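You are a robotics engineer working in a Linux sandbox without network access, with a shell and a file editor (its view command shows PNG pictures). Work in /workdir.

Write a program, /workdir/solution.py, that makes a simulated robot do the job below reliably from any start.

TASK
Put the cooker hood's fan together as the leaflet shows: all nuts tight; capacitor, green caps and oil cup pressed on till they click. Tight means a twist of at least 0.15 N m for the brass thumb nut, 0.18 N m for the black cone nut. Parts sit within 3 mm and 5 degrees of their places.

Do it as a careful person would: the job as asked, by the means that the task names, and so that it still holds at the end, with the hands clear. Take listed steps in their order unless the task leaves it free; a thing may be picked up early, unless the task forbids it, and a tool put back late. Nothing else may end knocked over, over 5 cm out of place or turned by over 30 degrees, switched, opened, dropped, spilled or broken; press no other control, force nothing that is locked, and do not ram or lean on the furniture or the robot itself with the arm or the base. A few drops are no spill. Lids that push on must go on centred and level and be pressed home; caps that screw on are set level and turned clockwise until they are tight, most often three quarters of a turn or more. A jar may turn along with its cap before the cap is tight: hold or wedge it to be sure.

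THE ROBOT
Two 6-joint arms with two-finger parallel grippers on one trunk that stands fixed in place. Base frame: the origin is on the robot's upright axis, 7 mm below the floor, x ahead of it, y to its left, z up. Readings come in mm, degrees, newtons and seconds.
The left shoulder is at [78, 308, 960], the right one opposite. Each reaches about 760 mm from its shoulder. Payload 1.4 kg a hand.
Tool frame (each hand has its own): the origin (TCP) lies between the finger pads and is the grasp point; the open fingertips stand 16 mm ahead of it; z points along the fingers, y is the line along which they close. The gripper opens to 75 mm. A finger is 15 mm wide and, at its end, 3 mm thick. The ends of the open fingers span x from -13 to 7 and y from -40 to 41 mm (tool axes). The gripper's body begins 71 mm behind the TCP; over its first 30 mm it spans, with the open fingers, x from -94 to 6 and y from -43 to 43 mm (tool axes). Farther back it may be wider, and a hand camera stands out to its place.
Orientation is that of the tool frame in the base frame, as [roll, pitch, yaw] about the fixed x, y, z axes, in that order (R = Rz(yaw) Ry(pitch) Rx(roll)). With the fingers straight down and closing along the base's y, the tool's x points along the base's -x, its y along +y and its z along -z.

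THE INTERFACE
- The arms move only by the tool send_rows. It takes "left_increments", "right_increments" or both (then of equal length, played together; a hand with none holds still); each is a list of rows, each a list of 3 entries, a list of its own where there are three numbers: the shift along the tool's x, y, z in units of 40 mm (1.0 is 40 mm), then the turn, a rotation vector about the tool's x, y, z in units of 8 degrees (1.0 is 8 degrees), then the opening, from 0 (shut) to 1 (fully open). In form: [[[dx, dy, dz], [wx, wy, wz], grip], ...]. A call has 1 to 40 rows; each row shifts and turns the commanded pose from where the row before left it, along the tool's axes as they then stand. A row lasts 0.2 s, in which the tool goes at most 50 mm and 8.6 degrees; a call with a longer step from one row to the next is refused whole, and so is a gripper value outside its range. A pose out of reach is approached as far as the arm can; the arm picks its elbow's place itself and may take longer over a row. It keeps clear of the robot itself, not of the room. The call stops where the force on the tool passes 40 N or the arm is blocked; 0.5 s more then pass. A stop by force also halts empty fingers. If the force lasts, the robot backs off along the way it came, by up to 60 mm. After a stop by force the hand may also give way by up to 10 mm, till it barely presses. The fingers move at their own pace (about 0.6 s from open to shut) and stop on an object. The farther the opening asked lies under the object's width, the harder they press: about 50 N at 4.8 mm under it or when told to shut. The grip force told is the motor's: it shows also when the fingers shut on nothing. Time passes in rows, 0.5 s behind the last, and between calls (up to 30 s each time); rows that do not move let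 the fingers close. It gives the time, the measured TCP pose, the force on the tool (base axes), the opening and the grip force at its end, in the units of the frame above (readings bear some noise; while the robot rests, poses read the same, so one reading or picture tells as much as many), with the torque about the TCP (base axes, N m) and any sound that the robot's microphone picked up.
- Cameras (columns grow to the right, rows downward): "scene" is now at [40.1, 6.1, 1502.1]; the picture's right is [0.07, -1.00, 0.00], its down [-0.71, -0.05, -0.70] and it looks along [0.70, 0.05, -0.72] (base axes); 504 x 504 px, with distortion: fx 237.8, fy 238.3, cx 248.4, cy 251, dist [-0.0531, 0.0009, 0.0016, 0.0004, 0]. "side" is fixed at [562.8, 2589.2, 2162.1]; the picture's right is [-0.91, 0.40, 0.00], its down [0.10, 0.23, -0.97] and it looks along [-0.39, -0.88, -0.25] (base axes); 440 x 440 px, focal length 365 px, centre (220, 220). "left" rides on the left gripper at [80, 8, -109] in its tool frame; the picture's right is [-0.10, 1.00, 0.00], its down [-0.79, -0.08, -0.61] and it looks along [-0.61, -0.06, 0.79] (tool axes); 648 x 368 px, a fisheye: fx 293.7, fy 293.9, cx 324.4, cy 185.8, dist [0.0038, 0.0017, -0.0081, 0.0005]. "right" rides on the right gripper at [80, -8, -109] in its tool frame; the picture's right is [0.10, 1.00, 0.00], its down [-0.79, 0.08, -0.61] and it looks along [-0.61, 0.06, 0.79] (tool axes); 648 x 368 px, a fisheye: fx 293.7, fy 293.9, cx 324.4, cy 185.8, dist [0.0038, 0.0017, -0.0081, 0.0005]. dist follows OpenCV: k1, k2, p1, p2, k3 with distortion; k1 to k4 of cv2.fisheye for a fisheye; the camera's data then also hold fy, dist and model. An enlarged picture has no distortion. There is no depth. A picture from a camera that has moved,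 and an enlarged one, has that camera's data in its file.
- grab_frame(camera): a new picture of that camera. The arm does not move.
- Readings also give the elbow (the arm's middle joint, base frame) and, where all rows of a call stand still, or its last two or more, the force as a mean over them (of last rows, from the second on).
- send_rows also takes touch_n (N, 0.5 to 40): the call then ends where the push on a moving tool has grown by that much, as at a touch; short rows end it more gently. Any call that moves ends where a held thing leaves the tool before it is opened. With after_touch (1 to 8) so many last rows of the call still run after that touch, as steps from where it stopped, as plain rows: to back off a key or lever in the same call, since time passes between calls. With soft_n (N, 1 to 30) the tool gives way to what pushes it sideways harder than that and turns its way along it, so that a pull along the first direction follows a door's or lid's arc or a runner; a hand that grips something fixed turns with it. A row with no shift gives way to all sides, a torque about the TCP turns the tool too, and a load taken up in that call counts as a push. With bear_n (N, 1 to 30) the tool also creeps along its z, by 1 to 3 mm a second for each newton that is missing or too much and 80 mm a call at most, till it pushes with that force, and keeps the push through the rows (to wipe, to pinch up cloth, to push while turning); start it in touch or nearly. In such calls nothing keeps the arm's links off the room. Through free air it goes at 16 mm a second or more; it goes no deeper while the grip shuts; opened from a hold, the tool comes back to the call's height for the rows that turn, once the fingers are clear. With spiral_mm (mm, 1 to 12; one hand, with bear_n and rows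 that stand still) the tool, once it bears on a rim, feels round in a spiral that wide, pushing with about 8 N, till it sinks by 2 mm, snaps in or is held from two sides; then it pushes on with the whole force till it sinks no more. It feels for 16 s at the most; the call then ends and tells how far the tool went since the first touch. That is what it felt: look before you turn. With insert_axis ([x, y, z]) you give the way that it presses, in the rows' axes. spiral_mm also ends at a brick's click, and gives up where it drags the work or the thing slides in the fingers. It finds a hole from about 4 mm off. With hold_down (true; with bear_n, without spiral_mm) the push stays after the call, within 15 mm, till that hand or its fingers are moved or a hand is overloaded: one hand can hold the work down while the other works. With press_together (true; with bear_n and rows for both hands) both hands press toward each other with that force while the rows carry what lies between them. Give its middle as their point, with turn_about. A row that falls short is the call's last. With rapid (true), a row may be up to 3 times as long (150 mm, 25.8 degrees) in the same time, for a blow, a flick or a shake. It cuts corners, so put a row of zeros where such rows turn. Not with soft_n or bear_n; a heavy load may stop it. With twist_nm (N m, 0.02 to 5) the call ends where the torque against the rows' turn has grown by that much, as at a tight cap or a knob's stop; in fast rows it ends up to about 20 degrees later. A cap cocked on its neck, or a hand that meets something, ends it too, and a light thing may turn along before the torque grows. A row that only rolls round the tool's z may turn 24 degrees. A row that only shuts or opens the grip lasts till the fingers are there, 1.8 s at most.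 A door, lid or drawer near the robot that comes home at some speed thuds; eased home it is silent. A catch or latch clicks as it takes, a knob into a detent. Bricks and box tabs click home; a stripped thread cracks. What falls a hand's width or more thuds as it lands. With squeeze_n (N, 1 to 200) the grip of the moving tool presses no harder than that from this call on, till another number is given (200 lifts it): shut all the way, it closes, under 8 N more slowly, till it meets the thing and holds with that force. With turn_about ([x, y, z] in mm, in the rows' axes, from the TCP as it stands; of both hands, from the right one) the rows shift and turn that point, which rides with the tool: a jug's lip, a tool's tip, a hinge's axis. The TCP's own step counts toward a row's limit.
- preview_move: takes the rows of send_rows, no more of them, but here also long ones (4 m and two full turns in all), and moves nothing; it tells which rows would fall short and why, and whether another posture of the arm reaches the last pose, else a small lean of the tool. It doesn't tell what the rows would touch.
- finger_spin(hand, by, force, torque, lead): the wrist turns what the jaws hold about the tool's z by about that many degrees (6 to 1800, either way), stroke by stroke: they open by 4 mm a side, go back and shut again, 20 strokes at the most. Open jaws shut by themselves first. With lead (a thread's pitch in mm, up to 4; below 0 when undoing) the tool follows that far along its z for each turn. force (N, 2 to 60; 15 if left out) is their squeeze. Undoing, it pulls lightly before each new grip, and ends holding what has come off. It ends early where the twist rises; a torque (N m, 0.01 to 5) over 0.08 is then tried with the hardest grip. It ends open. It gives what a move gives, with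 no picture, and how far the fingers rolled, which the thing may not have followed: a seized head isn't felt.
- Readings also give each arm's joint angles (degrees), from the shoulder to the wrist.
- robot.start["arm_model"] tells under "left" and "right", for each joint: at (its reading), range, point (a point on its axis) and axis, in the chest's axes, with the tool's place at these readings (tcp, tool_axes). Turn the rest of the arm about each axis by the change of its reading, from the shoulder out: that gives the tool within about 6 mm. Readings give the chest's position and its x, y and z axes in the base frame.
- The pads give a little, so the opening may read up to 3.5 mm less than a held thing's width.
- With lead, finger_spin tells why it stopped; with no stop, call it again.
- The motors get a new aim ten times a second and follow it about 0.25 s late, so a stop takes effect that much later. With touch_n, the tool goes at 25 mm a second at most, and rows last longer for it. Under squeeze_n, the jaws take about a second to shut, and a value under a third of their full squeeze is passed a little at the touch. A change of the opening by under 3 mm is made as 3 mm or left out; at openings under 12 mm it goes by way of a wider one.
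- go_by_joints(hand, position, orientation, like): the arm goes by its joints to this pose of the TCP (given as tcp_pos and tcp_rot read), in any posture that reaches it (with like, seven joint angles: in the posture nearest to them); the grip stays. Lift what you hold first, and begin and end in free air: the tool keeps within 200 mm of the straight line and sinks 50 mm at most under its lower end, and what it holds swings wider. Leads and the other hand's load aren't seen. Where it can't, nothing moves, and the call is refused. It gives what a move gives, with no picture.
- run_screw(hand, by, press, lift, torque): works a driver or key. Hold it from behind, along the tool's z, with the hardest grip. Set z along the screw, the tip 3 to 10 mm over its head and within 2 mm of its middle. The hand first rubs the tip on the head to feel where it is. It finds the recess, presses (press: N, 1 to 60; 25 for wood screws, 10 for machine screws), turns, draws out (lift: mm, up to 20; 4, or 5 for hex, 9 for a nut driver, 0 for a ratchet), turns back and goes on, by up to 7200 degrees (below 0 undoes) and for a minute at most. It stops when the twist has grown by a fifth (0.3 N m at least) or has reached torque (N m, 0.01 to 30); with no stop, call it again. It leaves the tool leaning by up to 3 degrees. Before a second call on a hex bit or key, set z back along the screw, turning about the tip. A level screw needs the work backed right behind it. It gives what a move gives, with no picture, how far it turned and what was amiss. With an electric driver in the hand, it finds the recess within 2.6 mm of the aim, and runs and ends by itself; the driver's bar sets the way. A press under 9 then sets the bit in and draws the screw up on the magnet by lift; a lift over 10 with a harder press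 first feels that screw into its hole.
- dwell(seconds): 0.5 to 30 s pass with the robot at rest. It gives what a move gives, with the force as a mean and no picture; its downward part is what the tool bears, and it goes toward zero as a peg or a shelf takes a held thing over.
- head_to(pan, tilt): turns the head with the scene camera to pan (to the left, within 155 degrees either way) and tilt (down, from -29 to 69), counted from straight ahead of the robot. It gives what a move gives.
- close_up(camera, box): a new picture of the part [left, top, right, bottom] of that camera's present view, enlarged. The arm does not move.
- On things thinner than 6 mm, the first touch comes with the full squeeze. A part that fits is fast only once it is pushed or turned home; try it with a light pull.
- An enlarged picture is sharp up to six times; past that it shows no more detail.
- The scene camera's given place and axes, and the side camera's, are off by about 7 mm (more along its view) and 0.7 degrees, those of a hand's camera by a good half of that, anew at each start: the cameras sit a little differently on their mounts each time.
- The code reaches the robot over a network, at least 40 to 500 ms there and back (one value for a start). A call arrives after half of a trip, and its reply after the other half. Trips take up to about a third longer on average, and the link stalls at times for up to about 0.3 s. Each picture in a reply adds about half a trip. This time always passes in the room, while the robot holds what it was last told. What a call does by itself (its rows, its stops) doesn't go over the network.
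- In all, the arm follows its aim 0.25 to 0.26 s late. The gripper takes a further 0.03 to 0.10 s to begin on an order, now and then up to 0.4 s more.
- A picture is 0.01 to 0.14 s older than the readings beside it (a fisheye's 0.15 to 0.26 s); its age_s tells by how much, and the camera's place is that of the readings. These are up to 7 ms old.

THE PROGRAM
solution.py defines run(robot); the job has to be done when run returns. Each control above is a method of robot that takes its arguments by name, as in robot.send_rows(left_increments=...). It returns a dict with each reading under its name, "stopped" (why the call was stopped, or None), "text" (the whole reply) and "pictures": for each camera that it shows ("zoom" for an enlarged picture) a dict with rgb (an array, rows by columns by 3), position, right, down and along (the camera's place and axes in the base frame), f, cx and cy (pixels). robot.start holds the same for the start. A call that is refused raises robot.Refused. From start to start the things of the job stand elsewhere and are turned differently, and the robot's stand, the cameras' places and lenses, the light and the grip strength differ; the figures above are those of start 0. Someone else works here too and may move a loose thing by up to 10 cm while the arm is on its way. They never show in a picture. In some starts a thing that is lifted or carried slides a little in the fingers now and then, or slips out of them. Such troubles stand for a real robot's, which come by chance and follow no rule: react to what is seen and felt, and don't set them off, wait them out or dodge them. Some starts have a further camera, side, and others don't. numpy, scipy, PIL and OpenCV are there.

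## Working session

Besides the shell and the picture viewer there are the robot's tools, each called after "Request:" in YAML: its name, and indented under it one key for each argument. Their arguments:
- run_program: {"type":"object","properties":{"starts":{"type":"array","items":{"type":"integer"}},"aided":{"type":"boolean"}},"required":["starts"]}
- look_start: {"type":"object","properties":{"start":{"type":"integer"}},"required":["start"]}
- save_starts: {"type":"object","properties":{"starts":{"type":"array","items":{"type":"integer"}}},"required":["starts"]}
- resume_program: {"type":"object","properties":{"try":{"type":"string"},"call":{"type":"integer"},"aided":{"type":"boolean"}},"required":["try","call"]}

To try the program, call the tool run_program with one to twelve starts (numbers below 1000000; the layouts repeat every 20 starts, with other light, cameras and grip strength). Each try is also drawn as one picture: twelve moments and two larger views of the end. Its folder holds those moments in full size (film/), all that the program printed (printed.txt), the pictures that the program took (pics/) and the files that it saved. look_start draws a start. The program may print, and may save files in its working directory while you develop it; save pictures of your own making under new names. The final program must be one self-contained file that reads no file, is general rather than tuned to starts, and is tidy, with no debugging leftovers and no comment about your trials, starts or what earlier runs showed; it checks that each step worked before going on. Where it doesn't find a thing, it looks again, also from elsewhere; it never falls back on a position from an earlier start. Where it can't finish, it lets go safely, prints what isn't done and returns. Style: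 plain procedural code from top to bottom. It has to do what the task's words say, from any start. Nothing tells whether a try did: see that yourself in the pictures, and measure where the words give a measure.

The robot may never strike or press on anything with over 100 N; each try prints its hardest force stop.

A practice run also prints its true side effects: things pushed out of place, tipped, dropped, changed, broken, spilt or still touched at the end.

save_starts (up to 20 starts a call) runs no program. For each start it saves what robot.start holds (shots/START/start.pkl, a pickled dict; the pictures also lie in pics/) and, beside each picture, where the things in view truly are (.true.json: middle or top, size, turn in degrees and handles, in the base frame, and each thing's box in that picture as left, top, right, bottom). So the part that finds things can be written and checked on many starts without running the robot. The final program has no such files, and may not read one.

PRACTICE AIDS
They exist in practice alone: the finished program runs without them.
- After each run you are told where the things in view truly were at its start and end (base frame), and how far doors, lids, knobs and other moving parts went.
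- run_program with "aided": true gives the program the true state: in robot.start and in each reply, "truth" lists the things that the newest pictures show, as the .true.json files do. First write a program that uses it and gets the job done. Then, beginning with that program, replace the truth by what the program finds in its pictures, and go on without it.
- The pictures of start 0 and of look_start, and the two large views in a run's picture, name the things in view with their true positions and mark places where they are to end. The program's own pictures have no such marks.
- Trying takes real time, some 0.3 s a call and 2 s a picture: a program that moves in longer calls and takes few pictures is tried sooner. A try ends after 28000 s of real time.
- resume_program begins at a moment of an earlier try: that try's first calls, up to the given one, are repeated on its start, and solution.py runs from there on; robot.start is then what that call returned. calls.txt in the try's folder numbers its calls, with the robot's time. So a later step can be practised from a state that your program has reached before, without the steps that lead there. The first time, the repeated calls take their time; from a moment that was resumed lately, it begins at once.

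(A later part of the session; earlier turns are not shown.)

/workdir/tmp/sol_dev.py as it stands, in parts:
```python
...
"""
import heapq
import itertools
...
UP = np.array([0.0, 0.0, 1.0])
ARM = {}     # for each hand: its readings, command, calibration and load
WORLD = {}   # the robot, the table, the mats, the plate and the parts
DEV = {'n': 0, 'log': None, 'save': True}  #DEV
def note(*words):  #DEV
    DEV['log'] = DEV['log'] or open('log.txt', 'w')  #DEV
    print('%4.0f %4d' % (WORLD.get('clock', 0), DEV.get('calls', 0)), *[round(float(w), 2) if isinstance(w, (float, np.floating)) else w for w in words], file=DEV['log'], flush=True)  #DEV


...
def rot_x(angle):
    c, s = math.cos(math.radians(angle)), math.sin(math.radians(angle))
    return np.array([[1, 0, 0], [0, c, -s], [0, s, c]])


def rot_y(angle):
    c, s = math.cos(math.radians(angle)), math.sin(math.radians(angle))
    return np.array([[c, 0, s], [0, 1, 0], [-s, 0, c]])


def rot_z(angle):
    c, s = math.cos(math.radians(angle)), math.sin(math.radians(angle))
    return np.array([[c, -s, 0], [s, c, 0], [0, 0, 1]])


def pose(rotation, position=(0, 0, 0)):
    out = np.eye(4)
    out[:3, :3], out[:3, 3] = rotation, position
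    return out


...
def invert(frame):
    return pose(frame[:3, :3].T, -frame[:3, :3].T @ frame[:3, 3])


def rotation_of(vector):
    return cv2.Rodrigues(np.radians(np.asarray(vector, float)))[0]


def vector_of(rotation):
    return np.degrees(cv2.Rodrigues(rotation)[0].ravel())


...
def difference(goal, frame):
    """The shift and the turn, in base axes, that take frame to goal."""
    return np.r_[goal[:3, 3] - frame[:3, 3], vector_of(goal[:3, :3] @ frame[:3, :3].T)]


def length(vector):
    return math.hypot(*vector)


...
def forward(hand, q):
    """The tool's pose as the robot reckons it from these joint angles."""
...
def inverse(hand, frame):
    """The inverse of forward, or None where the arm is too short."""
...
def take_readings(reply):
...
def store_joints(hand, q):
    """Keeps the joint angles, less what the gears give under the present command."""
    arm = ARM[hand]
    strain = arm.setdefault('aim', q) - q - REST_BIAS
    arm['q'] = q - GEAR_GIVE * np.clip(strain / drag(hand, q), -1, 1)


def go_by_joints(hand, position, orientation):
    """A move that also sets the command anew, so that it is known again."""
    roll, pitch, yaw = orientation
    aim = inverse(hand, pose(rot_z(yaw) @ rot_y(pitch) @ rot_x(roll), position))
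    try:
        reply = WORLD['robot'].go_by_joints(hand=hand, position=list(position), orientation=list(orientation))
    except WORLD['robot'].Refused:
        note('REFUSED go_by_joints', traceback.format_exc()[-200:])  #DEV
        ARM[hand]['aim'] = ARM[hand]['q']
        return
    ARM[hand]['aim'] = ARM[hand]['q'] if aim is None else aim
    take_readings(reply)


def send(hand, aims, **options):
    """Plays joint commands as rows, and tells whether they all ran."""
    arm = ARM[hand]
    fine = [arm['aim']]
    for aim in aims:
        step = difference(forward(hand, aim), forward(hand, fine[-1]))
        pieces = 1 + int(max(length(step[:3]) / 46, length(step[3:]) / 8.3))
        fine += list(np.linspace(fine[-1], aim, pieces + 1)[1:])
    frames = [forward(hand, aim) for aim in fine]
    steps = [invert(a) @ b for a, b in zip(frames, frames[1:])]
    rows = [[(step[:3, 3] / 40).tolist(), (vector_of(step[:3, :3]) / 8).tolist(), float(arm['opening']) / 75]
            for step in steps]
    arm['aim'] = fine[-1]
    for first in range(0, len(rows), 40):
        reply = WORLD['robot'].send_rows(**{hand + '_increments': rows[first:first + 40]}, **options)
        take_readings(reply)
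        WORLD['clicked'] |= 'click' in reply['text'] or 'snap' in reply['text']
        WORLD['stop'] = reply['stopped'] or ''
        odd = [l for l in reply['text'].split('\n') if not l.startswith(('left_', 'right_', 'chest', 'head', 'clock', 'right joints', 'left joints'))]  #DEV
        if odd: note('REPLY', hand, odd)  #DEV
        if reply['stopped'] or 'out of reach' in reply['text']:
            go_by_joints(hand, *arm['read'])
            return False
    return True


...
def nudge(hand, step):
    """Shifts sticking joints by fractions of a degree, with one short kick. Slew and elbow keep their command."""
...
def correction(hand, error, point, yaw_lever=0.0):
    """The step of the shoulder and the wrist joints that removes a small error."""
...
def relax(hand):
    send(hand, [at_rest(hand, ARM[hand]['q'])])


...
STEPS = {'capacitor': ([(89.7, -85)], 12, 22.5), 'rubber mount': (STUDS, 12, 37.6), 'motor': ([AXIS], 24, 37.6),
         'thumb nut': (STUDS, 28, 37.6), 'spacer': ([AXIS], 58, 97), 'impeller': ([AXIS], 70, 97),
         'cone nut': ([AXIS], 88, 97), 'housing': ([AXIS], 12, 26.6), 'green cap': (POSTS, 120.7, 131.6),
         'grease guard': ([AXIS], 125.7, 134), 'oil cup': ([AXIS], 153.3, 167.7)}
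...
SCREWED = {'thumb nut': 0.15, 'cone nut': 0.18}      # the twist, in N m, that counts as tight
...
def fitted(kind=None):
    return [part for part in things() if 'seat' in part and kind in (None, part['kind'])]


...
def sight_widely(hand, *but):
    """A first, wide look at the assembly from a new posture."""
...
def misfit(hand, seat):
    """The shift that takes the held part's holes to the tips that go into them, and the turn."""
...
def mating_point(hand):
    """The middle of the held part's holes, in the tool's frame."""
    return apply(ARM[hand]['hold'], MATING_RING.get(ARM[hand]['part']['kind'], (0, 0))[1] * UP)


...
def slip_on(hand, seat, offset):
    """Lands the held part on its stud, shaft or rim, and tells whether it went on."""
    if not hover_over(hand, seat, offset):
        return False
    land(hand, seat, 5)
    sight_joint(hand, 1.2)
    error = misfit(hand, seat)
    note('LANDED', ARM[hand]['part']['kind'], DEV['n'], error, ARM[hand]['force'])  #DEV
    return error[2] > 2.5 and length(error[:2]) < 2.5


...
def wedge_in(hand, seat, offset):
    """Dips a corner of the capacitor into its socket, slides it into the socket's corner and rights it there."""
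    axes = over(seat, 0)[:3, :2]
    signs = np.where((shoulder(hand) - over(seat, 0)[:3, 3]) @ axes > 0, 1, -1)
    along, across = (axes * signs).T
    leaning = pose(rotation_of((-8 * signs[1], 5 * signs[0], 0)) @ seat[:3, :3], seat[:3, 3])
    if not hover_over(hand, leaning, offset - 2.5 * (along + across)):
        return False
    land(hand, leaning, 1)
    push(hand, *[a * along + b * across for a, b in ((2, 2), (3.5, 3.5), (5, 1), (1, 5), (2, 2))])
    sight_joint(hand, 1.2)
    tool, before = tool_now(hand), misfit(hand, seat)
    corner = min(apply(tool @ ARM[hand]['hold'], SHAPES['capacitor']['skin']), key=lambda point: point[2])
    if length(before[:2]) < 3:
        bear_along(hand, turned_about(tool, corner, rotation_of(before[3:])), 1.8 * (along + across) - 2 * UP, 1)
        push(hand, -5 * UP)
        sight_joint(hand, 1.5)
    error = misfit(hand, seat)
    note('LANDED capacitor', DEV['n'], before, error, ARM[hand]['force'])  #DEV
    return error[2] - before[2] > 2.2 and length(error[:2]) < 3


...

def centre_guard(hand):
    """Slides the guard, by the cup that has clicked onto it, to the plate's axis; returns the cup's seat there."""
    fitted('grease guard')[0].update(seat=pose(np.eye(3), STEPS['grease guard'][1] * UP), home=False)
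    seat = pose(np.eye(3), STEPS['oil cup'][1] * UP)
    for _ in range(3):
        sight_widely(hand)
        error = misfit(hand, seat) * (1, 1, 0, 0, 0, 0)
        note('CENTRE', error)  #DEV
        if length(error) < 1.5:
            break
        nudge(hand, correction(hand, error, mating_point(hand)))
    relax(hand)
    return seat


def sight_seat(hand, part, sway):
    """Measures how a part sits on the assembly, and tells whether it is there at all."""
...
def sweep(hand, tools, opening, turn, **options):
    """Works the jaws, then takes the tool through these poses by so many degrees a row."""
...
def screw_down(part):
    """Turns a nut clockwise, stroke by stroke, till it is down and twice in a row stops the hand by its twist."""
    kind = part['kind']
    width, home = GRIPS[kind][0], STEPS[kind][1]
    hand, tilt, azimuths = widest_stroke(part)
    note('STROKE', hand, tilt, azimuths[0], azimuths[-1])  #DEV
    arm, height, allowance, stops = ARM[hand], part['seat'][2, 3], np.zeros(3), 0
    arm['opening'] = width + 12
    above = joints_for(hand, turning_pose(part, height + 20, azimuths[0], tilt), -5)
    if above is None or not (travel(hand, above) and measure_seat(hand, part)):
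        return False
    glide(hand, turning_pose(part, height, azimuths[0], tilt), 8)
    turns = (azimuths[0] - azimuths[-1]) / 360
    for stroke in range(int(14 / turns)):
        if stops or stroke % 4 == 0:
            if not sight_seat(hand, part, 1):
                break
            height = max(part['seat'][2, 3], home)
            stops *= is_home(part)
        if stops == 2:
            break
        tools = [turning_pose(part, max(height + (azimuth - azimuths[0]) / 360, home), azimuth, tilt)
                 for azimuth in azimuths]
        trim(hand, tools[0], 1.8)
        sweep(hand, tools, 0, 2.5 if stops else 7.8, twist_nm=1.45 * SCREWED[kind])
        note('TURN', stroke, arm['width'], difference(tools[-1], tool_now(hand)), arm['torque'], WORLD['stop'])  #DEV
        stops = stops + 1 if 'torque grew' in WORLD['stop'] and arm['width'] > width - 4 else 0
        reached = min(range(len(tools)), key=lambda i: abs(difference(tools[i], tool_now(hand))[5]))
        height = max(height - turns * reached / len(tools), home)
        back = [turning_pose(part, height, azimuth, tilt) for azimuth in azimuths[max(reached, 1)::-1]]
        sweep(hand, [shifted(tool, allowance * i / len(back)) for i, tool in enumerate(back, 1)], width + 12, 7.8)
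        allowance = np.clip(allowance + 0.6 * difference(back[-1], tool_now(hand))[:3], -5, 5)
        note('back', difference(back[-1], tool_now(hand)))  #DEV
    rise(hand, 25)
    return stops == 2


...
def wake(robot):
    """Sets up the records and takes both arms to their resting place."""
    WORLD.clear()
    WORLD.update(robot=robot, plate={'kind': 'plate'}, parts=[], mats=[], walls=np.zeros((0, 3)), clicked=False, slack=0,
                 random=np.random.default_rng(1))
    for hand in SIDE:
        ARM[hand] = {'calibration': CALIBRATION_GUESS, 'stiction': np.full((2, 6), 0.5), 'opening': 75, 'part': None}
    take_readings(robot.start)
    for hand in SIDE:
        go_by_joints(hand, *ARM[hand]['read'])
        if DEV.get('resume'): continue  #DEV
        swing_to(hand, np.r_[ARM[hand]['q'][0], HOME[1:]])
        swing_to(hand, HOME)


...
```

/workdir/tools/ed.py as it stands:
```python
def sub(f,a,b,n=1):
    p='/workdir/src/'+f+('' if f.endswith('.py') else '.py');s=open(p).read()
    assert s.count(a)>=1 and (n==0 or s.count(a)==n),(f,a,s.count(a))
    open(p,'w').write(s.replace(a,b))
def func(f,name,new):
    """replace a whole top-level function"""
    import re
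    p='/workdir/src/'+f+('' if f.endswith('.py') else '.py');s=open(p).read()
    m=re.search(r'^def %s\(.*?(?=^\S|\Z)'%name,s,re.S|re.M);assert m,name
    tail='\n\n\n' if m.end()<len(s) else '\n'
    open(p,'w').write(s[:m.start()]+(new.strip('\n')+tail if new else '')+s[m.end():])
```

```bash
cd /workdir && cat src/m6_calibrate.py; cat tools/dev.py; cat tools/lg.sh; cat tools/u32.py; cat tools/u8.py; cat tmp/x.py
```

```text
# -------------------------------------------- finding the plate, calibrating

GRID_STEP = 2.0
GRID = np.stack(np.meshgrid(np.arange(80, 900, GRID_STEP), np.arange(-760, 900, GRID_STEP), indexing='ij'), axis=-1)


def from_above(view, image, height):
    """An image that lies over this view, laid out on the grid at a height."""
    scale = len(image) / len(view['rgb'])
    lens = np.diag([view['focal'] * scale, view['focal'] * scale, 1])
    lens[:2, 2] = (view['centre'] + 0.5) * scale - 0.5
    plane = np.array([[0, GRID_STEP, GRID[0, 0, 0]], [GRID_STEP, 0, GRID[0, 0, 1]], [0, 0, height], [0, 0, 1]])
    warp = lens @ invert(view['camera'])[:3] @ plane
    rows, columns = GRID.shape[:2]
    ahead = np.arange(rows)[:, None] * warp[2, 1] > -warp[2, 2] - np.arange(columns) * warp[2, 0]
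    return ahead * cv2.warpPerspective(image.astype(np.float32), warp, (columns, rows),
                                       flags=cv2.INTER_LINEAR | cv2.WARP_INVERSE_MAP)


def disc(radius):
    return cv2.getStructuringElement(cv2.MORPH_ELLIPSE, (2 * radius + 1, 2 * radius + 1))


def spot_plate(view):
    """Tries the plate's shape on each grey square of the picture."""
    eye = view['camera'][:3, 3]
    height = shoulder(view['hand'])[2] - 210
    grey = (from_above(view, likeness(view, 'grey'), height) > 0.25).astype(np.uint8)
    grey = cv2.morphologyEx(cv2.morphologyEx(grey, cv2.MORPH_CLOSE, disc(3)), cv2.MORPH_OPEN, disc(10))
    model, doubt, guesses = model_of('plate'), spread(15, 15, 15, 5, 5, 5), []
    for contour in cv2.findContours(grey, cv2.RETR_EXTERNAL, cv2.CHAIN_APPROX_SIMPLE)[0]:
        (column, row), sides, angle = cv2.minAreaRect(contour)
        if not 150 < GRID_STEP * min(sides) <= GRID_STEP * max(sides) < 330:
            continue
        middle = np.r_[GRID[0, 0] + GRID_STEP * np.array([row, column]), height]
        for yaw, skew, scale in itertools.product((0, 90, 180, 270), (-3, 0, 3), (0.9, 0.95, 1, 1.05, 1.1)):
            guess = pose(rot_z(yaw + skew - angle), eye + (middle - eye) * scale - PLATE_SLAB[2] * UP)
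            guesses.append(align(view, model, guess, doubt))
    guesses.sort(key=lambda guess: -guess[1])
    fits = [fit(view, model, guess, doubt, start=guess, widths=(10, 7, 5, 4, 3, 2, 1.4, 1)) for guess, _ in guesses[:6]]
    return max(fits, key=lambda found: found['score'], default={'score': 0.0})


def sight_plate(view, sway):
    """Fits the plate freely, from a camera whose roll is unsure by sway degrees."""
    model, expected, camera = model_of('plate'), WORLD['plate']['pose'], view['camera']
    doubt = spread(*[6 * sway] * 3, 4, 4, 4)
    guesses = [align(view, model, shifted(turned_about(expected, camera[:3, 3], rotation_of(camera[:3, 2] * roll)),
                                          camera[:3, 2] * depth), doubt)
               for roll in np.arange(1 - sway, sway, 2) for depth in np.arange(2 - sway, sway, 3) * 4]
    guesses.sort(key=lambda guess: -guess[1])
    fits = [fit(view, model, guess, spread(20, 20, 20, 5, 5, 5), start=guess, widths=(8, 5, 3.5, 2.5, 1.5, 1)[first:])
            for guess, _ in guesses[:3] for first in (0, 3)]
    return max(fits, key=lambda found: found['score'])


def adjust_calibration(sights):
    """Solves for both arms' errors and the plate's place from all sights of the plate."""
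    hands = list(SIDE)
    plate, middle = WORLD['plate']['pose'], pose(np.eye(3), SHAPES['plate']['centre'])
    values = np.r_[np.ravel([ARM[hand]['calibration'] for hand in hands]), plate[:3, 3], heading(plate[:3, 0])]
    guess = np.r_[np.ravel([CALIBRATION_GUESS] * 2), values[48:]]
    trust = np.diag(1 / np.square(np.r_[np.ravel([CALIBRATION_SIGMA] * 2), [500] * 4]))

    def miss(values, hand, q, seen):
        calibration = values[:48].reshape(2, 4, 6)[hands.index(hand)]
        camera = true_tool(hand, calibration, q) @ camera_mount(hand, calibration)
        error = difference(camera @ seen @ middle, pose(rot_z(values[51]), values[48:51]) @ middle)
        return error / (0.4, 0.4, 0.4, 0.09, 0.09, 0.09)

    for turn in range(4):
        firmness, pull = trust.copy(), trust @ (guess - values)
        for sight in sights:
            error = miss(values, *sight)
            used = np.r_[24 * hands.index(sight[0]) + np.arange(24), 48:52]
            slopes = np.zeros((6, 52))
            slopes[:, used] = np.array([miss(values + step, *sight) - error for step in 0.05 * np.eye(52)[used]]).T * 20
            weight = 1 / (1 + error @ error / 30) if turn > 1 else 1
            firmness += weight * slopes.T @ slopes
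            pull -= weight * slopes.T @ error
        values = values + np.linalg.solve(firmness, pull)
    DEV['cal'] = np.array([length(miss(values, *sight)) for sight in sights]), np.sqrt(np.linalg.inv(firmness).diagonal())[[12, 13, 14, 36, 37, 38]]  #DEV
    for hand, calibration in zip(hands, values[:48].reshape(2, 4, 6)):
        ARM[hand]['calibration'] = calibration
    WORLD['plate']['pose'] = pose(rot_z(values[51]), values[48:51])
    WORLD['table'] = values[50]


def swing_to(hand, q):
    """A move high over the table, for when nothing is known of what stands on it."""
    follow(hand, paced(hand, [ARM[hand]['q'], np.array(q, float)], 42))


def first_sight_of_plate():
    for slew, wrist, hand in itertools.product((30, 8, 52, -15), (68, 55, 82), SIDE):
        swing_to(OTHER[hand], HOME)
        swing_to(hand, [slew, -15, 100, wrist, 90, 0])
        view = take_view(hand, FISHEYE_CENTRE, 184)
        found = spot_plate(view)
        note('spot plate', hand, view['n'], found['score'])  #DEV
        if found['score'] > 0.55:
            show(view, 'first', (model_of('plate'), found['pose']))  #DEV
            WORLD['plate']['pose'] = found['pose']
            return hand, view['q'], invert(view['camera']) @ found['pose']
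    raise RuntimeError('the back plate was not found')


def is_lofty(hand, q):
    """Whether the hand stays over the tallest part, short of the leaflet and away from the other hand."""
    corners = apply(tool_at(hand, q), np.vstack([BODY_CORNERS, (0, 0, FINGER_TIP)]))
    return (corners[:, 2].min() > WORLD['table'] + 175 and corners[:, 0].max() < WORLD['plate']['pose'][0, 3] + 60
            and corners[:, 0].min() > 110 and -110 < (SIDE[hand] * corners[:, 1]).min()
            and np.abs(corners[:, 1]).max() < 540)


def calibrate():
    """Looks at the plate from many postures to learn where the hands and cameras really are."""
    sights = [first_sight_of_plate()]
    adjust_calibration(sights)
    for hand in (sights[0][0], OTHER[sights[0][0]]):
        swing_to(OTHER[hand], HOME)
        visited = []
        for _ in range(18):
            known = sum(sight[0] == hand for sight in sights)
            if known == 11:
                break
            options = viewpoints(hand, apply(WORLD['plate']['pose'], 35 * UP), 290, 520, 120, 28 if known > 1 else 5)
            options.sort(key=lambda q: -min([length((q - old) * (2, 1, 1, 1, 1.3, 0.8)) for old in visited],
                                            default=-abs(q[5]) - abs(q[4] - 90)))
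            goal = next((q for q in options if q[2] > 48 and is_lofty(hand, q)
                         and tool_at(hand, (q + ARM[hand]['q']) / 2)[2, 3] > WORLD['table'] + 190), None)
            if goal is None:
                continue
            visited.append(goal)
            swing_to(hand, goal)
            view = photograph(hand, apply(WORLD['plate']['pose'], 45 * UP), 165 if known > 1 else 210)
            found = sight_plate(view, 7 if known == 0 else 5 if known < 4 else 3)
            note('sight', hand, view['n'], found['score'], goal, difference(found['pose'], WORLD['plate']['pose']))  #DEV
            show(view, 'sight %.2f' % found['score'], (model_of('plate'), found['pose']))  #DEV
            if found['score'] > 0.5:
                sights.append((hand, view['q'], invert(view['camera']) @ found['pose']))
                adjust_calibration(sights)
        if known < 6:
            raise RuntimeError('the %s arm could not be calibrated' % hand)
    DEV['sights'] = sights  #DEV
    note('calibrated', *DEV['cal'], '\n', ARM['left']['calibration'].ravel(), '\n', ARM['right']['calibration'].ravel(), WORLD['plate']['pose'][:3, 3])  #DEV
"""from dev import *  -> all of the program's modules + helpers to load runs"""
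import sys,os,glob,pickle,json
sys.path.insert(0,'/workdir/tools')
from build import source
from mont import mont
open('/workdir/tmp/sol_dev.py','w').write(source())
exec(compile(source(),'/workdir/tmp/sol_dev.py','exec'),globals())
DEV['save']=False; DEV['log']=sys.stdout
def load_view(run,n):
    v=pickle.load(open('/workdir/runs/%s/view%03d.pkl'%(run,n),'rb'))
    v['rgb']=cv2.imdecode(v['rgb'],1); v['free']=free_pixels(v,v['tool'],v['width']); return v
def load_state(run,name):
    a,w,c,*_=pickle.load(open('/workdir/runs/%s/state_%s.pkl'%(run,name),'rb'))
    ARM.clear();ARM.update(a);WORLD.clear();WORLD.update(w);DEV['calls']=c
def recalibrated(v):
    v['tool']=tool_at(v['hand'],v['q']);v['camera']=v['tool']@camera_mount(v['hand'],ARM[v['hand']]['calibration']);v['free']=free_pixels(v,v['tool'],v['width']);return v
NAMES={'fan back plate':'plate','fan motor':'motor','rubber mount':'rubber mount','white shaft spacer':'spacer','fan impeller':'impeller','fan housing':'housing','grease guard':'grease guard','brass thumb nut':'thumb nut','black cone nut':'cone nut','green push cap':'green cap','black capacitor':'capacitor','brown oil cup':'oil cup'}
def truth(s):
    """true things of start s in the program's own frame: kind, centre, tilt, size"""
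    L={}
    for f in glob.glob('/workdir/shots/%d/pics/*.true.json'%s):
        for t in json.load(open(f))['things']:L[t['name'],tuple(t['centre'])]=t
    p=[t for t in L.values() if t['name']=='fan back plate'][0]
    G=WORLD['plate']['pose']@invert(pose(rot_z(p['yaw']),[*p['centre'][:2],p['foot_top_z'][0]]))
    return [(NAMES.get(t['name'],t['name']),apply(G,t['centre']),t['tilt'],t['size']) for t in L.values()]
# lg.sh RUN [from_call] : condensed log
grep -E '^ *[0-9]+ +[0-9]+ ' /workdir/runs/$1/log.txt | grep -v -E " (sight (left|right|part)|candidate|assembly|load|misfit|at grasp|spot plate|nudge|calibrated|table|residual|label) " | grep -v -E "REPLY [a-z]+ ..stops so far[^']*'.$" | awk -v f=${2:-0} -v t=${3:-99999} '($2+0>=f && $2+0<=t)' | sed -E 's/np\.float64\(([0-9]+)\.[0-9]*\)/\1/g; s/ +/ /g; s/\[ /[/g; s/^ ?[0-9]+ //' | cut -c1-170
from dev import *
run='034_start114'
load_state(run,'stock')
views=[load_view(run,n) for n in range(23,46)]
ims=[]
for pt in ([522,564,848],[530,572,848]):
    part,score=examine(views,'housing',np.array(pt,float))
    vs=clear_views(views,np.array(pt,float),78,[])[:3]
    print(score,DEV['examined'][1],part['pose'][:3,3],tilt_of(part['pose']),heading(part['pose'][:3,0]),levels_near(part['pose'][:3,3],2),WORLD['table'])
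    ims+=[show(v,'',(model_of('housing'),part['pose'])) for v in vs]
load_state(run,'10')
cv2.imwrite('/tmp/m.jpg',cv2.resize(np.vstack([np.hstack(ims[:3]),np.hstack(ims[3:])]),None,fx=.65,fy=.65))
from dev import *
import io
verbose='-v' in sys.argv
for s in [int(a) for a in sys.argv[1:] if a!='-v']:
    run=glob.glob('/workdir/runs/02[34]_start%d'%s)[0].split('/')[-1];load_state(run,'survey');t=time.time()
    V=[load_view(run,int(l.split()[3])) for l in open('/workdir/runs/%s/log.txt'%run) if ' survey ' in l];DEV['log']=sys.stdout;map_table(V);t1=time.time()-t
    if not verbose:DEV['log']=io.StringIO()
    for k in LOOKS:find_parts(V,k)
    T=truth(s);out=[]
    A=[(middle_of(p),min((x[1] for x in T if x[0]==p['kind']),key=lambda c:length(c-middle_of(p)))) for p in WORLD['parts'] if p['kind'] in('impeller','grease guard','spacer','rubber mount','green cap')]
    c=WORLD['plate']['pose'][:3,3];dy=np.median([(heading(a-c)-heading(b-c)+180)%360-180 for a,b in A]);T=[(x[0],c+rot_z(dy)@(x[1]-c),x[2]) for x in T]
    if verbose:
        for a,b in A:print('          ',a.round(),a-c-rot_z(dy)@(b-c))
    for p in WORLD['parts']:
        c=[(length(middle_of(p)-x[1]),x[2]) for x in T if x[0]==p['kind']]
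        if c:
            d,ti=min(c);tt=tilt_of(p['pose'])
            if d>{'motor':19,'housing':12}.get(p['kind'],4) or min(abs(tt-ti),abs(180-tt-ti) if p['kind'] in TWO_ENDED else 999)>12:out.append('%s d=%.0f tilt %.0f/%d'%(p['kind'],d,tt,ti))
        else:out.append('%s %s %.0f'%(p['kind'],middle_of(p).round(),tilt_of(p['pose'])))
    print('START',s,len(WORLD['parts']),'t %.1f %.1f'%(t1,time.time()-t),out)
import re
def short(robot,rows):
    t=robot.preview_move(left_increments=rows)['text']
    return re.findall(r'short by ([\d.]+) mm and ([\d.]+)',t)[-1:]
def S(*v):return [list(v),[0,0,0],1]
def T(*v):return [[0,0,0],list(v),1]
def main(robot):
    wake(robot)
    vs=(0,0.001,0.0015,0.002,0.003,0.0033,0.005,0.007,0.008,0.009,0.0096,0.011,0.013,0.015,0.016,0.02,0.03,0.05)
    note('shift',[(v,short(robot,[S(-v,0,0)]*39+[S(-10,0,0)])) for v in vs])
    note('big',[(v,short(robot,[S(-0.5-v,0,0),S(0.5,0,0)]*19+[S(-10,0,0)])) for v in vs])
    note('one',[(v,short(robot,[S(-10-39*v,0,0)])) for v in vs])
    note('turn',[(v,short(robot,[T(0,0,v)]*39+[T(0,0,17)])) for v in vs])
    note('lever',[(v,short(robot,[S(0,6,0)]+[T(0,0,v)]*37+[S(0,-6,0),S(-10,0,0)])) for v in vs])
    note('lever1',[(v,short(robot,[S(0,6,0)]+[T(0,0,37*v)]+[S(0,-6,0),S(-10,0,0)])) for v in vs])
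def run(robot):guarded(lambda:main(robot))
```

```bash
cd /workdir && cp -r src tmp/src_034 && cat > /tmp/e.py <<'EOF'
from ed import *
# 1 capacitor lean
sub('m8b_seat',"pose(rotation_of((-8 * signs[1], 5 * signs[0], 0)) @ seat[:3, :3], seat[:3, 3])","seat @ pose(rotation_of((-8 * signs[1], 5 * signs[0], 0)))")
# 2 command drift
func('m3_arm','go_by_joints','''
def reset_command(hand):
    """Sets the command anew to the pose that was last read, so that it is known again."""
    arm = ARM[hand]
    position, (roll, pitch, yaw) = arm['read']
    arm['command'] = pose(rot_z(yaw) @ rot_y(pitch) @ rot_x(roll), position)
    aim = inverse(hand, arm['command'])
    arm['aim'] = arm['q'] if aim is None else aim
    try:
        take_readings(WORLD['robot'].go_by_joints(hand=hand, position=list(position), orientation=[roll, pitch, yaw]))
    except WORLD['robot'].Refused as reason:
        note('REFUSED go_by_joints', traceback.format_exc()[-200:])  #DEV
        print('The %s arm keeps its old command: %s' % (hand, reason))


def row_to(hand, aim):
    """The row that takes the command to these joint angles, in steps that the robot resolves."""
    arm, shift, turn = ARM[hand], np.zeros(3), np.zeros(3)
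    if not np.array_equal(aim, arm['aim']):
        step = np.linalg.inv(arm['command']) @ forward(hand, aim)
        shift, turn = step[:3, 3].round(1), vector_of(step[:3, :3]).round(2)
    arm['aim'], arm['command'] = aim, arm['command'] @ pose(rotation_of(turn), shift)
    return [(shift / 40).tolist(), (turn / 8).tolist(), float(arm['opening']) / 75]
''')
sub('m3_arm','''    arm = ARM[hand]
    fine = [arm['aim']]
    for aim in aims:
        step = difference(forward(hand, aim), forward(hand, fine[-1]))
        pieces = 1 + int(max(length(step[:3]) / 46, length(step[3:]) / 8.3))
        fine += list(np.linspace(fine[-1], aim, pieces + 1)[1:])
    frames = [forward(hand, aim) for aim in fine]
    steps = [invert(a) @ b for a, b in zip(frames, frames[1:])]
    rows = [[(step[:3, 3] / 40).tolist(), (vector_of(step[:3, :3]) / 8).tolist(), float(arm['opening']) / 75]
            for step in steps]
    arm['aim'] = fine[-1]
''','''    arm, rows = ARM[hand], []
    for aim in aims:
        step = difference(forward(hand, aim), forward(hand, arm['aim']))
        pieces = 1 + int(max(length(step[:3]) / 46, length(step[3:]) / 8.3))
        rows += [row_to(hand, between) for between in np.linspace(arm['aim'], aim, pieces + 1)[1:]]
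''')
sub('m3_arm',"go_by_joints(hand, *arm['read'])","reset_command(hand)")
sub('m9_run',"go_by_joints(hand, *ARM[hand]['read'])","reset_command(hand)")
EOF
cd tools && PYTHONPATH=.:$PYTHONPATH python3 /tmp/e.py; cd ..; grep -n "'aim'\] =" src/m*.py; grep -n "go_by_joints" src/m*.py; ls runs | grep -E '^03[5-7]'; cat runs/035_*/log.txt | cut -c1-200 | head -30
```

```text
src/m3_arm.py:41:    arm['aim'] = arm['q'] if aim is None else aim
src/m3_arm.py:43:        take_readings(WORLD['robot'].go_by_joints(hand=hand, position=list(position), orientation=[roll, pitch, yaw]))
src/m3_arm.py:45:        note('REFUSED go_by_joints', traceback.format_exc()[-200:])  #DEV
035_start100
035_start105
036_start100
037_start100
  11    6 PREVIEW {'stopped': None, 'text': 'every row is in reach', 'every row is in reach': ''}
  11    6 PREVIEW {'stopped': None, 'text': 'left hand would fall short: row 2 (row 2: joint 4 at its end (1 is at the shoulder); short by 621.0 mm and 0.0 degrees; no clear posture reaches the last p
  21   11 BIAS left home [-25. -16.  99.  74.  89.  -1.] [ 0.17 -0.02 -0.04 -0.1  -0.03 -0.02] [0.45 0.76 1.14 1.32 1.31 0.92]
  35   17 BIAS left far [ 9. 23. 56. 63. 88. -2.] [ 0.11 -0.19 -0.18 -0.06 -0.05  0.02] [0.6  1.52 0.74 1.66 1.49 1.09]
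  46   23 BIAS left far resynced [ 9. 24. 54. 63. 88. -1.] [ 0.07  0.04 -0.31  0.06  0.01  0.1 ] [0.6  1.41 0.84 1.49 1.38 0.95]
 141   46 BIAS left far after tour [ 9. 25. 52. 64. 88. -2.] [ 0.16 -0.23  0.07 -0.07 -0.1   0.13] [0.46 1.36 1.06 1.29 1.41 1.02]
 161   54 BIAS left far after limits [ 9. 25. 52. 65. 88. -1.] [ 0.09 -0.76  0.84 -0.51 -0.18  0.03] [0.54 1.62 0.38 1.72 1.4  0.98]
 175   60 BIAS left home [-25. -15.  97.  74.  89.  -1.] [-0.2  -0.42  0.57 -0.32 -0.2  -0.16] [0.65 0.75 0.9  1.46 1.55 1.05]
 186   66 BIAS left home resynced [-26. -15.  98.  74.  88.  -1.] [-0.01  0.08 -0.19 -0.01 -0.17 -0.  ] [0.72 0.85 0.89 1.45 1.48 1.09]
 196   71 BIAS right home [-26. -16.  99.  73.  88.  -2.] [-0.12 -0.05 -0.04 -0.14 -0.22 -0.05] [0.67 0.93 1.05 1.43 1.41 1.36]
 210   77 BIAS right far [10. 24. 54. 64. 89. -1.] [-0.01 -0.04 -0.37  0.1  -0.14 -0.1 ] [0.4  1.43 0.92 1.52 1.16 1.26]
 221   83 BIAS right far resynced [10. 23. 55. 63. 89. -2.] [ 0.11 -0.05 -0.41  0.12  0.06  0.05] [0.31 1.61 0.76 1.53 1.09 1.05]
 316  106 BIAS right far after tour [ 9. 23. 55. 63. 88. -1.] [ 0.22  0.19 -0.64  0.09  0.14 -0.  ] [0.47 1.59 0.86 1.46 1.15 1.26]
 336  114 BIAS right far after limits [ 9. 23. 54. 63. 88. -2.] [ 0.14  0.47 -1.11  0.34 -0.01  0.03] [0.43 1.62 0.91 1.5  1.14 1.28]
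 349  120 BIAS right home [-26. -16.  99.  73.  89.  -2.] [ 0.47  0.1  -0.31 -0.03  0.03  0.3 ] [0.54 0.61 1.1  1.56 1.16 1.41]
 361  126 BIAS right home resynced [-25. -16.  99.  73.  89.  -1.] [ 0.19 -0.04 -0.23  0.01  0.03  0.1 ] [0.56 0.88 1.26 1.31 1.18 1.31]
  11    6 PREVIEW {'stopped': None, 'text': 'every row is in reach', 'every row is in reach': ''}
  11    6 PREVIEW {'stopped': None, 'text': 'left hand would fall short: row 2 (row 2: joint 4 at its end (1 is at the shoulder); short by 621.0 mm and 0.0 degrees; no clear posture reaches the last p
  23   11 BIAS left home [-26. -16.  99.  73.  88.  -1.] [ 0.18 -0.19 -0.   -0.07  0.02  0.03] [0.29 0.78 1.09 1.67 1.33 0.75]
  38   17 BIAS left far [ 9. 24. 54. 63. 88. -1.] [ 0.01 -0.1  -0.44  0.17 -0.07 -0.08] [0.27 1.62 0.71 1.79 1.32 0.92]
  51   23 BIAS left far resynced [10. 24. 54. 63. 88. -1.] [ 0.07 -0.39  0.16 -0.12 -0.05 -0.  ] [0.65 1.65 0.79 1.69 1.48 1.01]
 150   46 BIAS left far after tour [10. 23. 55. 63. 88. -1.] [-0.13 -0.42  0.38 -0.25 -0.21 -0.13] [0.5  1.52 0.68 1.78 1.44 0.98]
 172   54 BIAS left far after limits [10. 23. 55. 63. 89. -1.] [-0.05 -0.47  0.18 -0.18 -0.12 -0.21] [0.67 1.52 0.83 1.61 1.52 1.1 ]
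 186   60 BIAS left home [-26. -16.  99.  73.  89.  -1.] [-0.3   0.25 -0.14 -0.26 -0.2  -0.27] [0.7  0.89 1.01 1.61 1.55 0.94]
 198   66 BIAS left home resynced [-26. -16.  99.  73.  88.  -2.] [-0.11  0.01 -0.27 -0.03 -0.07 -0.03] [0.75 0.82 0.98 1.68 1.43 0.97]
 210   71 BIAS right home [-26. -16.  99.  73.  88.  -1.] [-0.15 -0.1  -0.15 -0.05 -0.16 -0.11] [0.81 0.86 1.03 1.29 1.51 1.16]
 224   77 BIAS right far [ 9. 23. 55. 63. 88. -2.] [ 0.03 -0.03 -0.47  0.22  0.1   0.03] [0.53 1.38 0.9  1.38 1.43 1.13]
 236   83 BIAS right far resynced [10. 23. 55. 63. 89. -1.] [-0.11 -0.06 -0.2   0.04 -0.   -0.03] [0.54 1.11 1.4  1.07 1.34 0.98]
 335  106 BIAS right far after tour [10. 25. 53. 64. 89. -1.] [ 0.05  0.26 -1.03  0.55 -0.2  -0.11] [0.57 1.18 1.49 1.03 1.43 1.16]
 357  114 BIAS right far after limits [ 9. 24. 55. 63. 89. -1.] [-0.08  0.03 -0.41  0.21 -0.28 -0.15] [0.71 1.46 0.77 1.37 1.52 1.1 ]
```

```bash
cd /workdir && grep -c "REFUSED" runs/034_*/log.txt; cat > /tmp/e.py <<'EOF'
from ed import *
sub('m3_arm','''    try:
        take_readings(WORLD['robot'].go_by_joints(hand=hand, position=list(position), orientation=[roll, pitch, yaw]))
    except WORLD['robot'].Refused as reason:
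        note('REFUSED go_by_joints', traceback.format_exc()[-200:])  #DEV
        print('The %s arm keeps its old command: %s' % (hand, reason))
''','''    with contextlib.suppress(WORLD['robot'].Refused):
        take_readings(WORLD['robot'].go_by_joints(hand=hand, position=list(position), orientation=[roll, pitch, yaw]))
        return  #DEV
    note('REFUSED go_by_joints')  #DEV
''')
sub('m0_head','import heapq','import contextlib\nimport heapq')
# 3 mounts
sub('m8b_seat',"    return error[2] > 2.5 and length(error[:2]) < 2.5\n","    give = 2.5 * (ARM[hand]['part']['kind'] == 'rubber mount')\n    return error[2] > 2.5 + give and length(error[:2]) < 2.5\n")
# 8
func('m8b_seat','centre_guard','''
def centre_guard(hand):
    """Eases the guard, by the cup that has clicked onto it, to the plate's axis; returns the cup's seat there."""
    fitted('grease guard')[0].update(seat=pose(np.eye(3), STEPS['grease guard'][1] * UP), home=False)
    _, home, entry = STEPS['oil cup']
    seat = pose(np.eye(3), home * UP)
    for attempt in range(5):
        sight_widely(hand)
        error = misfit(hand, seat) * (1, 1, 1, 0, 0, 0) + (0, 0, home + 1.3 - entry, 0, 0, 0)
        note('CENTRE', error)  #DEV
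        if length(error[:2]) < 1.2 + 0.1 * attempt:
            break
        nudge(hand, correction(hand, np.clip(error, -3, 3), mating_point(hand)))
    relax(hand)
    return seat
''')
# 9
sub('m8c_screw',"till it is down and twice in a row stops the hand by its twist.","till it is down and its twist stops the hand three times in a row.")
sub('m8c_screw',"range(int(14 / turns))","range(int(16 / turns))")
sub('m8c_screw',"        if stops == 2:\n","        if stops == 3:\n")
sub('m8c_screw',"return stops == 2","return stops == 3")
sub('m8c_screw',"        sweep(hand, tools, 0, 2.5 if stops else 7.8, twist_nm=1.45 * SCREWED[kind])\n","        margin = float(np.interp(stroke * turns, (11.5, 14), (1.45, 1.1)))\n        sweep(hand, tools, 0, 2.5 if stops else 7.8, twist_nm=margin * SCREWED[kind])\n")
EOF
cd tools && PYTHONPATH=.:$PYTHONPATH python3 /tmp/e.py; cd ..; grep -h -E "LANDED (rubber|spacer|green|oil|grease|impeller|motor|housing)" runs/034_*/log.txt | sed -E 's/ +/ /g; s/\[ /[/g' | cut -d' ' -f5- | sort | cut -c1-90 | head -120
```

```text
runs/034_start100/log.txt:0
runs/034_start101/log.txt:0
runs/034_start102/log.txt:0
runs/034_start103/log.txt:0
runs/034_start104/log.txt:0
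runs/034_start105/log.txt:0
runs/034_start110/log.txt:0
runs/034_start111/log.txt:0
runs/034_start113/log.txt:0
runs/034_start114/log.txt:0
runs/034_start115/log.txt:0
runs/034_start119/log.txt:0
186 [0.84 0.62 13.68 0.58 -1.12 0. ] [-2.9 -2.2 0.3]
199 [0.77 0.58 10.21 0.95 -0.76 -0. ] [-0.9 -2. -0.5]
230 [0.7 0.59 9.19 0.86 -0.94 -0. ] [-0.5 -1.4 1.3]
232 [0.6 0.01 11.05 -1.44 -1.26 -0.37] [-1.1 1.1 -2.5]
236 [-3.27 -0.34 -0.22 -0.18 -1.55 -0. ] [-4.6 0.6 5. ]
241 [-0.23 -0.96 1.07 0.06 -2.34 -0.01] [-4.3 0.3 2.9]
242 [0.52 0.43 9.69 0.88 -1.05 -0. ] [-1.6 -1.1 -1.1]
243 [1.19 0.31 10.37 1.56 -1.19 -0.02] [0. 0.4 1.3]
248 [1.11 -0.71 7.5 0.5 -3.47 -0.01] [-3.5 0.2 -0.3]
261 [0.17 -0.46 6.11 -0.02 -2.25 0. ] [-2.5 0. -1.4]
265 [-0.71 0.21 7.73 1.23 -0.68 -0. ] [-0.1 -0.9 0.2]
283 [0.8 0.42 6.89 2.28 1.76 -0. ] [-0.6 -2.1 1.5]
287 [2.01 -1.78 11.05 -1.92 -0.45 0.13] [-1.1 0.4 -2.6]
293 [-1.86 -0.46 0.07 -0.56 0.02 0.03] [-4. 3.4 0.3]
294 [-0.08 0.31 12.65 2.05 4.19 -0.01] [0.1 -3.5 -1.8]
298 [1.77 -1.2 9.12 -1.65 -1.2 0.14] [-0.9 1.5 -2. ]
323 [0.72 0.02 11.87 -1.47 -1.9 -0.1 ] [-1.6 1.2 -0.6]
334 [0.46 -0.78 8.2 -0.99 -0.5 -0.05] [-1.1 1. -3.5]
354 [0.5 -0.36 8.13 -0.04 -1.97 -0.1 ] [-1.4 -0.1 -3.5]
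cap 249 [0.55 -0.94 9.57 -1.41 -1.03 0.01] [-3.1 2.9 0.7]
cap 267 [0.96 -1.35 8.96 -0.81 -1.46 0. ] [-2.2 1.3 2.3]
cap 278 [0.54 -0.57 9.72 -2.07 -1.3 0. ] [-1.7 2.2 2.7]
cap 309 [0.27 -0.75 9.7 -1.55 -0.53 0.01] [-0.5 0.8 2.2]
cap 320 [0.42 -0.3 9.51 -0.65 -1.21 -0.01] [0.8 -0.2 1.1]
cap 332 [0.38 -0.61 7.15 -1.12 -0.33 0. ] [-0.2 0.1 0.9]
cap 337 [0.5 -0.08 9.76 -1.02 0.07 0.01] [-0.1 0.4 2.3]
cap 347 [0.68 -0.44 9.49 -0.66 -2.85 -0. ] [-1.3 1. 0.5]
cap 360 [0.25 -0.45 9.91 -0.09 -0.04 0. ] [-0.2 -1.4 3.3]
cap 360 [0.6 -0.86 9.7 -2.38 -0.82 0.03] [-3.8 3.6 1.2]
cap 371 [0.89 -0.6 3.45 -0.68 -1.19 0.01] [-1.5 0.3 0.7]
cap 382 [0.54 -0.12 4.17 1.03 -1.32 -0.01] [-0.8 0.2 0.5]
cap 382 [0.71 -0.36 9.83 -1.27 -1.17 -0.01] [-1.9 0.9 4.2]
cap 393 [0.77 -0.68 3.71 -0.24 -1.46 -0. ] [-0.5 0.1 1.6]
cup 304 [0.32 0.51 12.84 1.9 -1.42 -0. ] [-1.7 -0.6 3.5]
cup 357 [0.65 0.3 7.87 1.13 -0.72 -0.01] [1.1 -0.2 1.8]
cup 481 [6.76 -2.28 0.01 1.4 2.49 -0.02] [-1.4 -2. 4.6]
cup 486 [5.3 -1.53 -0.17 2.38 2.27 -0.02] [-0.1 0.5 4.1]
cup 491 [5.83 -3.01 -0.01 2.21 2.13 -0.02] [0.9 0.6 9.6]
cup 496 [6.24 -2.44 -0.03 2.66 2.56 -0.02] [-1.4 -1.1 9.5]
cup 501 [5.7 -1.91 0.35 2.17 3.49 -0.02] [-1.1 -2.6 4.3]
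cup 506 [6.4 -1.72 0.37 1.33 3.82 -0.02] [-0.2 -0.8 4.7]
guard 291 [-0.08 0.09 7.46 0.23 -1.21 0. ] [-2.1 -1.4 2.7]
guard 345 [1.44 0.64 7.01 1.07 -1.07 -0.01] [0.4 -0.6 0.4]
guard 394 [3.48 -3.8 -0.83 0.84 0.91 -0.01] [-1.1 -2.5 2.4]
guard 399 [4.46 -3.75 -1.36 1.18 1.5 -0.02] [-1.3 -2.3 4. ]
guard 403 [2.04 -3.85 -1.28 1.27 1.23 -0.02] [-0.3 -1.4 4.1]
guard 407 [1.67 0.43 8.2 -0.15 -0.01 0. ] [-2.8 -2.8 0.9]
guard 408 [7.02 -4.14 -1.33 1.46 0.98 -0.01] [-1.3 -0.4 2.6]
guard 413 [3.09 -4.56 -1.6 1.49 1.62 -0.02] [-0.3 -1. 3.9]
guard 418 [7.08 -4.81 -1.13 1.03 1.38 -0.01] [-0.4 -1.4 2.5]
guard 430 [8.58 -4.43 -1.65 1.85 2.55 -0.02] [-2.5 -3.3 3.1]
guard 437 [0.9 0.19 4.64 2.6 2.86 -0.03] [2. -2.6 1. ]
motor 112 [0.85 0.34 8.3 1.14 -0.83 -0.05] [0.1 -0.2 -3.2]
motor 144 [0.87 0.48 12.76 0.72 -0.82 -0.01] [-3.8 -2.8 -2. ]
motor 154 [0.99 0.01 7.09 0.23 -1.25 0.07] [-0.1 -0.7 -3.3]
motor 167 [0.81 0.04 9.71 0.43 -0.35 -0.08] [-0.1 -0.3 -3.2]
motor 169 [0.77 0.75 8.35 0.93 -0.64 -0.08] [-1.4 -1.6 -2.9]
rubber mount 101 [1.52 -1.33 9.32 -0.53 -0.47 -0. ] [-2.3 2.1 1. ]
rubber mount 105 [0.61 -0.78 0.49 -5.99 -14.22 0. ] [-2.3 0.7 5.2]
rubber mount 106 [0.76 0.07 3.47 -1. -0.06 0.01] [-2.6 1.6 4.2]
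rubber mount 110 [0.24 -0.13 4.34 -1.07 0.25 0. ] [-3.8 4. 5.6]
rubber mount 110 [1.89 -1.07 7.17 0.5 -0.09 -0. ] [-0.1 0.6 2.1]
rubber mount 112 [0.95 -0.19 2.02 -0.45 -1.48 0. ] [-2.4 -3.2 3.7]
rubber mount 117 [-0.68 -1.29 1.63 -0.05 -1.52 -0. ] [-3.1 -2.7 4.6]
rubber mount 117 [0.34 0.39 4.01 -0.13 -0.31 0. ] [-2.1 1.4 5.5]
rubber mount 121 [0.85 1.17 6.59 0.32 -1.46 -0. ] [-1.7 -1.4 2.5]
rubber mount 122 [3.07 -2.77 1.86 -0.41 -0.32 0. ] [-2.9 2.1 4.8]
rubber mount 125 [0.79 -0.25 3.76 -1.2 -0.52 0. ] [-0.5 1.5 4.2]
rubber mount 126 [2.84 -1.48 2. 0.48 0.15 -0. ] [-1.7 0.2 4.6]
rubber mount 131 [-0.18 -0.14 6.78 -0.68 -0.42 -0. ] [-1.1 0.4 1.4]
rubber mount 132 [1.62 -0.94 2.28 0.55 1.02 0. ] [-5.6 4.1 4.8]
rubber mount 133 [0.84 0.35 12.27 -1.04 -0.5 0.02] [-4.2 3.8 1.7]
rubber mount 133 [4.87 -3.85 2.39 0.59 0.3 -0. ] [-3. 1.9 4.7]
rubber mount 136 [1.33 -0.82 2.38 -0.44 0.24 0. ] [-2. 2.5 4.2]
rubber mount 137 [-1. -1.39 11.69 0.32 0.39 0. ] [-5.1 2.9 0.6]
rubber mount 138 [1.44 0.24 2.95 0.61 0.52 -0. ] [-1.6 -1.1 5. ]
rubber mount 139 [3.2 -0.52 2.5 0.66 -0.25 -0. ] [0.4 -0.2 4.8]
rubber mount 142 [1.16 -0.94 5.13 -0.03 -1.03 -0.01] [-0.8 1.1 2.3]
rubber mount 143 [0.02 -0.14 3.51 -0.47 0.81 0. ] [-0.2 -1.4 4.5]
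rubber mount 144 [3.27 -4.55 2.33 -0.21 0.13 0. ] [-1. 3. 5.8]
rubber mount 149 [3.39 -0.79 2.13 0.98 2.39 0. ] [-1.1 1.4 4. ]
rubber mount 153 [0.76 0.25 3. 0.16 0.32 0. ] [-1.4 -0.6 3.8]
rubber mount 157 [0.94 -0.33 7.66 1.72 -2.75 0. ] [-2.2 0.5 1.6]
rubber mount 163 [3.65 -2.83 2.18 4.59 1.67 -0.04] [0.9 0.1 4.5]
rubber mount 170 [5.21 -1.2 2.61 3.37 3.03 -0.02] [-1. 1.4 3.9]
rubber mount 175 [3.26 -2.31 2.56 1.33 1.3 -0.01] [0.1 -0.1 6.6]
rubber mount 182 [5.39 -2.97 3.02 1.61 1.9 0. ] [-2. 2.9 3.9]
rubber mount 187 [2.41 -3.41 2.91 1.29 1.47 -0. ] [-0.5 1.4 7. ]
rubber mount 191 [4.03 -1.02 2.69 2.5 1.53 -0.01] [0.6 0.8 5. ]
rubber mount 75 [-0.07 -0.14 4.03 0.1 0.62 0. ] [-4.1 2.7 3.4]
rubber mount 75 [1.22 -0.07 2.61 0.1 -0.36 -0. ] [-2.7 2. 3.9]
rubber mount 80 [0.88 0.26 3.33 0.17 -0.17 -0. ] [-3. -1.7 3.3]
rubber mount 87 [0.66 -0.21 9.57 0.05 0.33 0. ] [-2.3 1.2 2.2]
rubber mount 88 [0.89 -0.84 4.22 -0.25 -0.8 -0. ] [-2.8 2.4 4.4]
rubber mount 91 [1.43 1.07 2.05 -0.06 -0.39 0. ] [-2.5 -1.5 2.9]
rubber mount 98 [0.49 0.42 6.28 0.03 -0.73 0. ] [0. 0.8 1.1]
rubber mount 98 [1.06 1.1 6.89 0.15 -0.96 0. ] [-1.8 -1.5 1.5]
```

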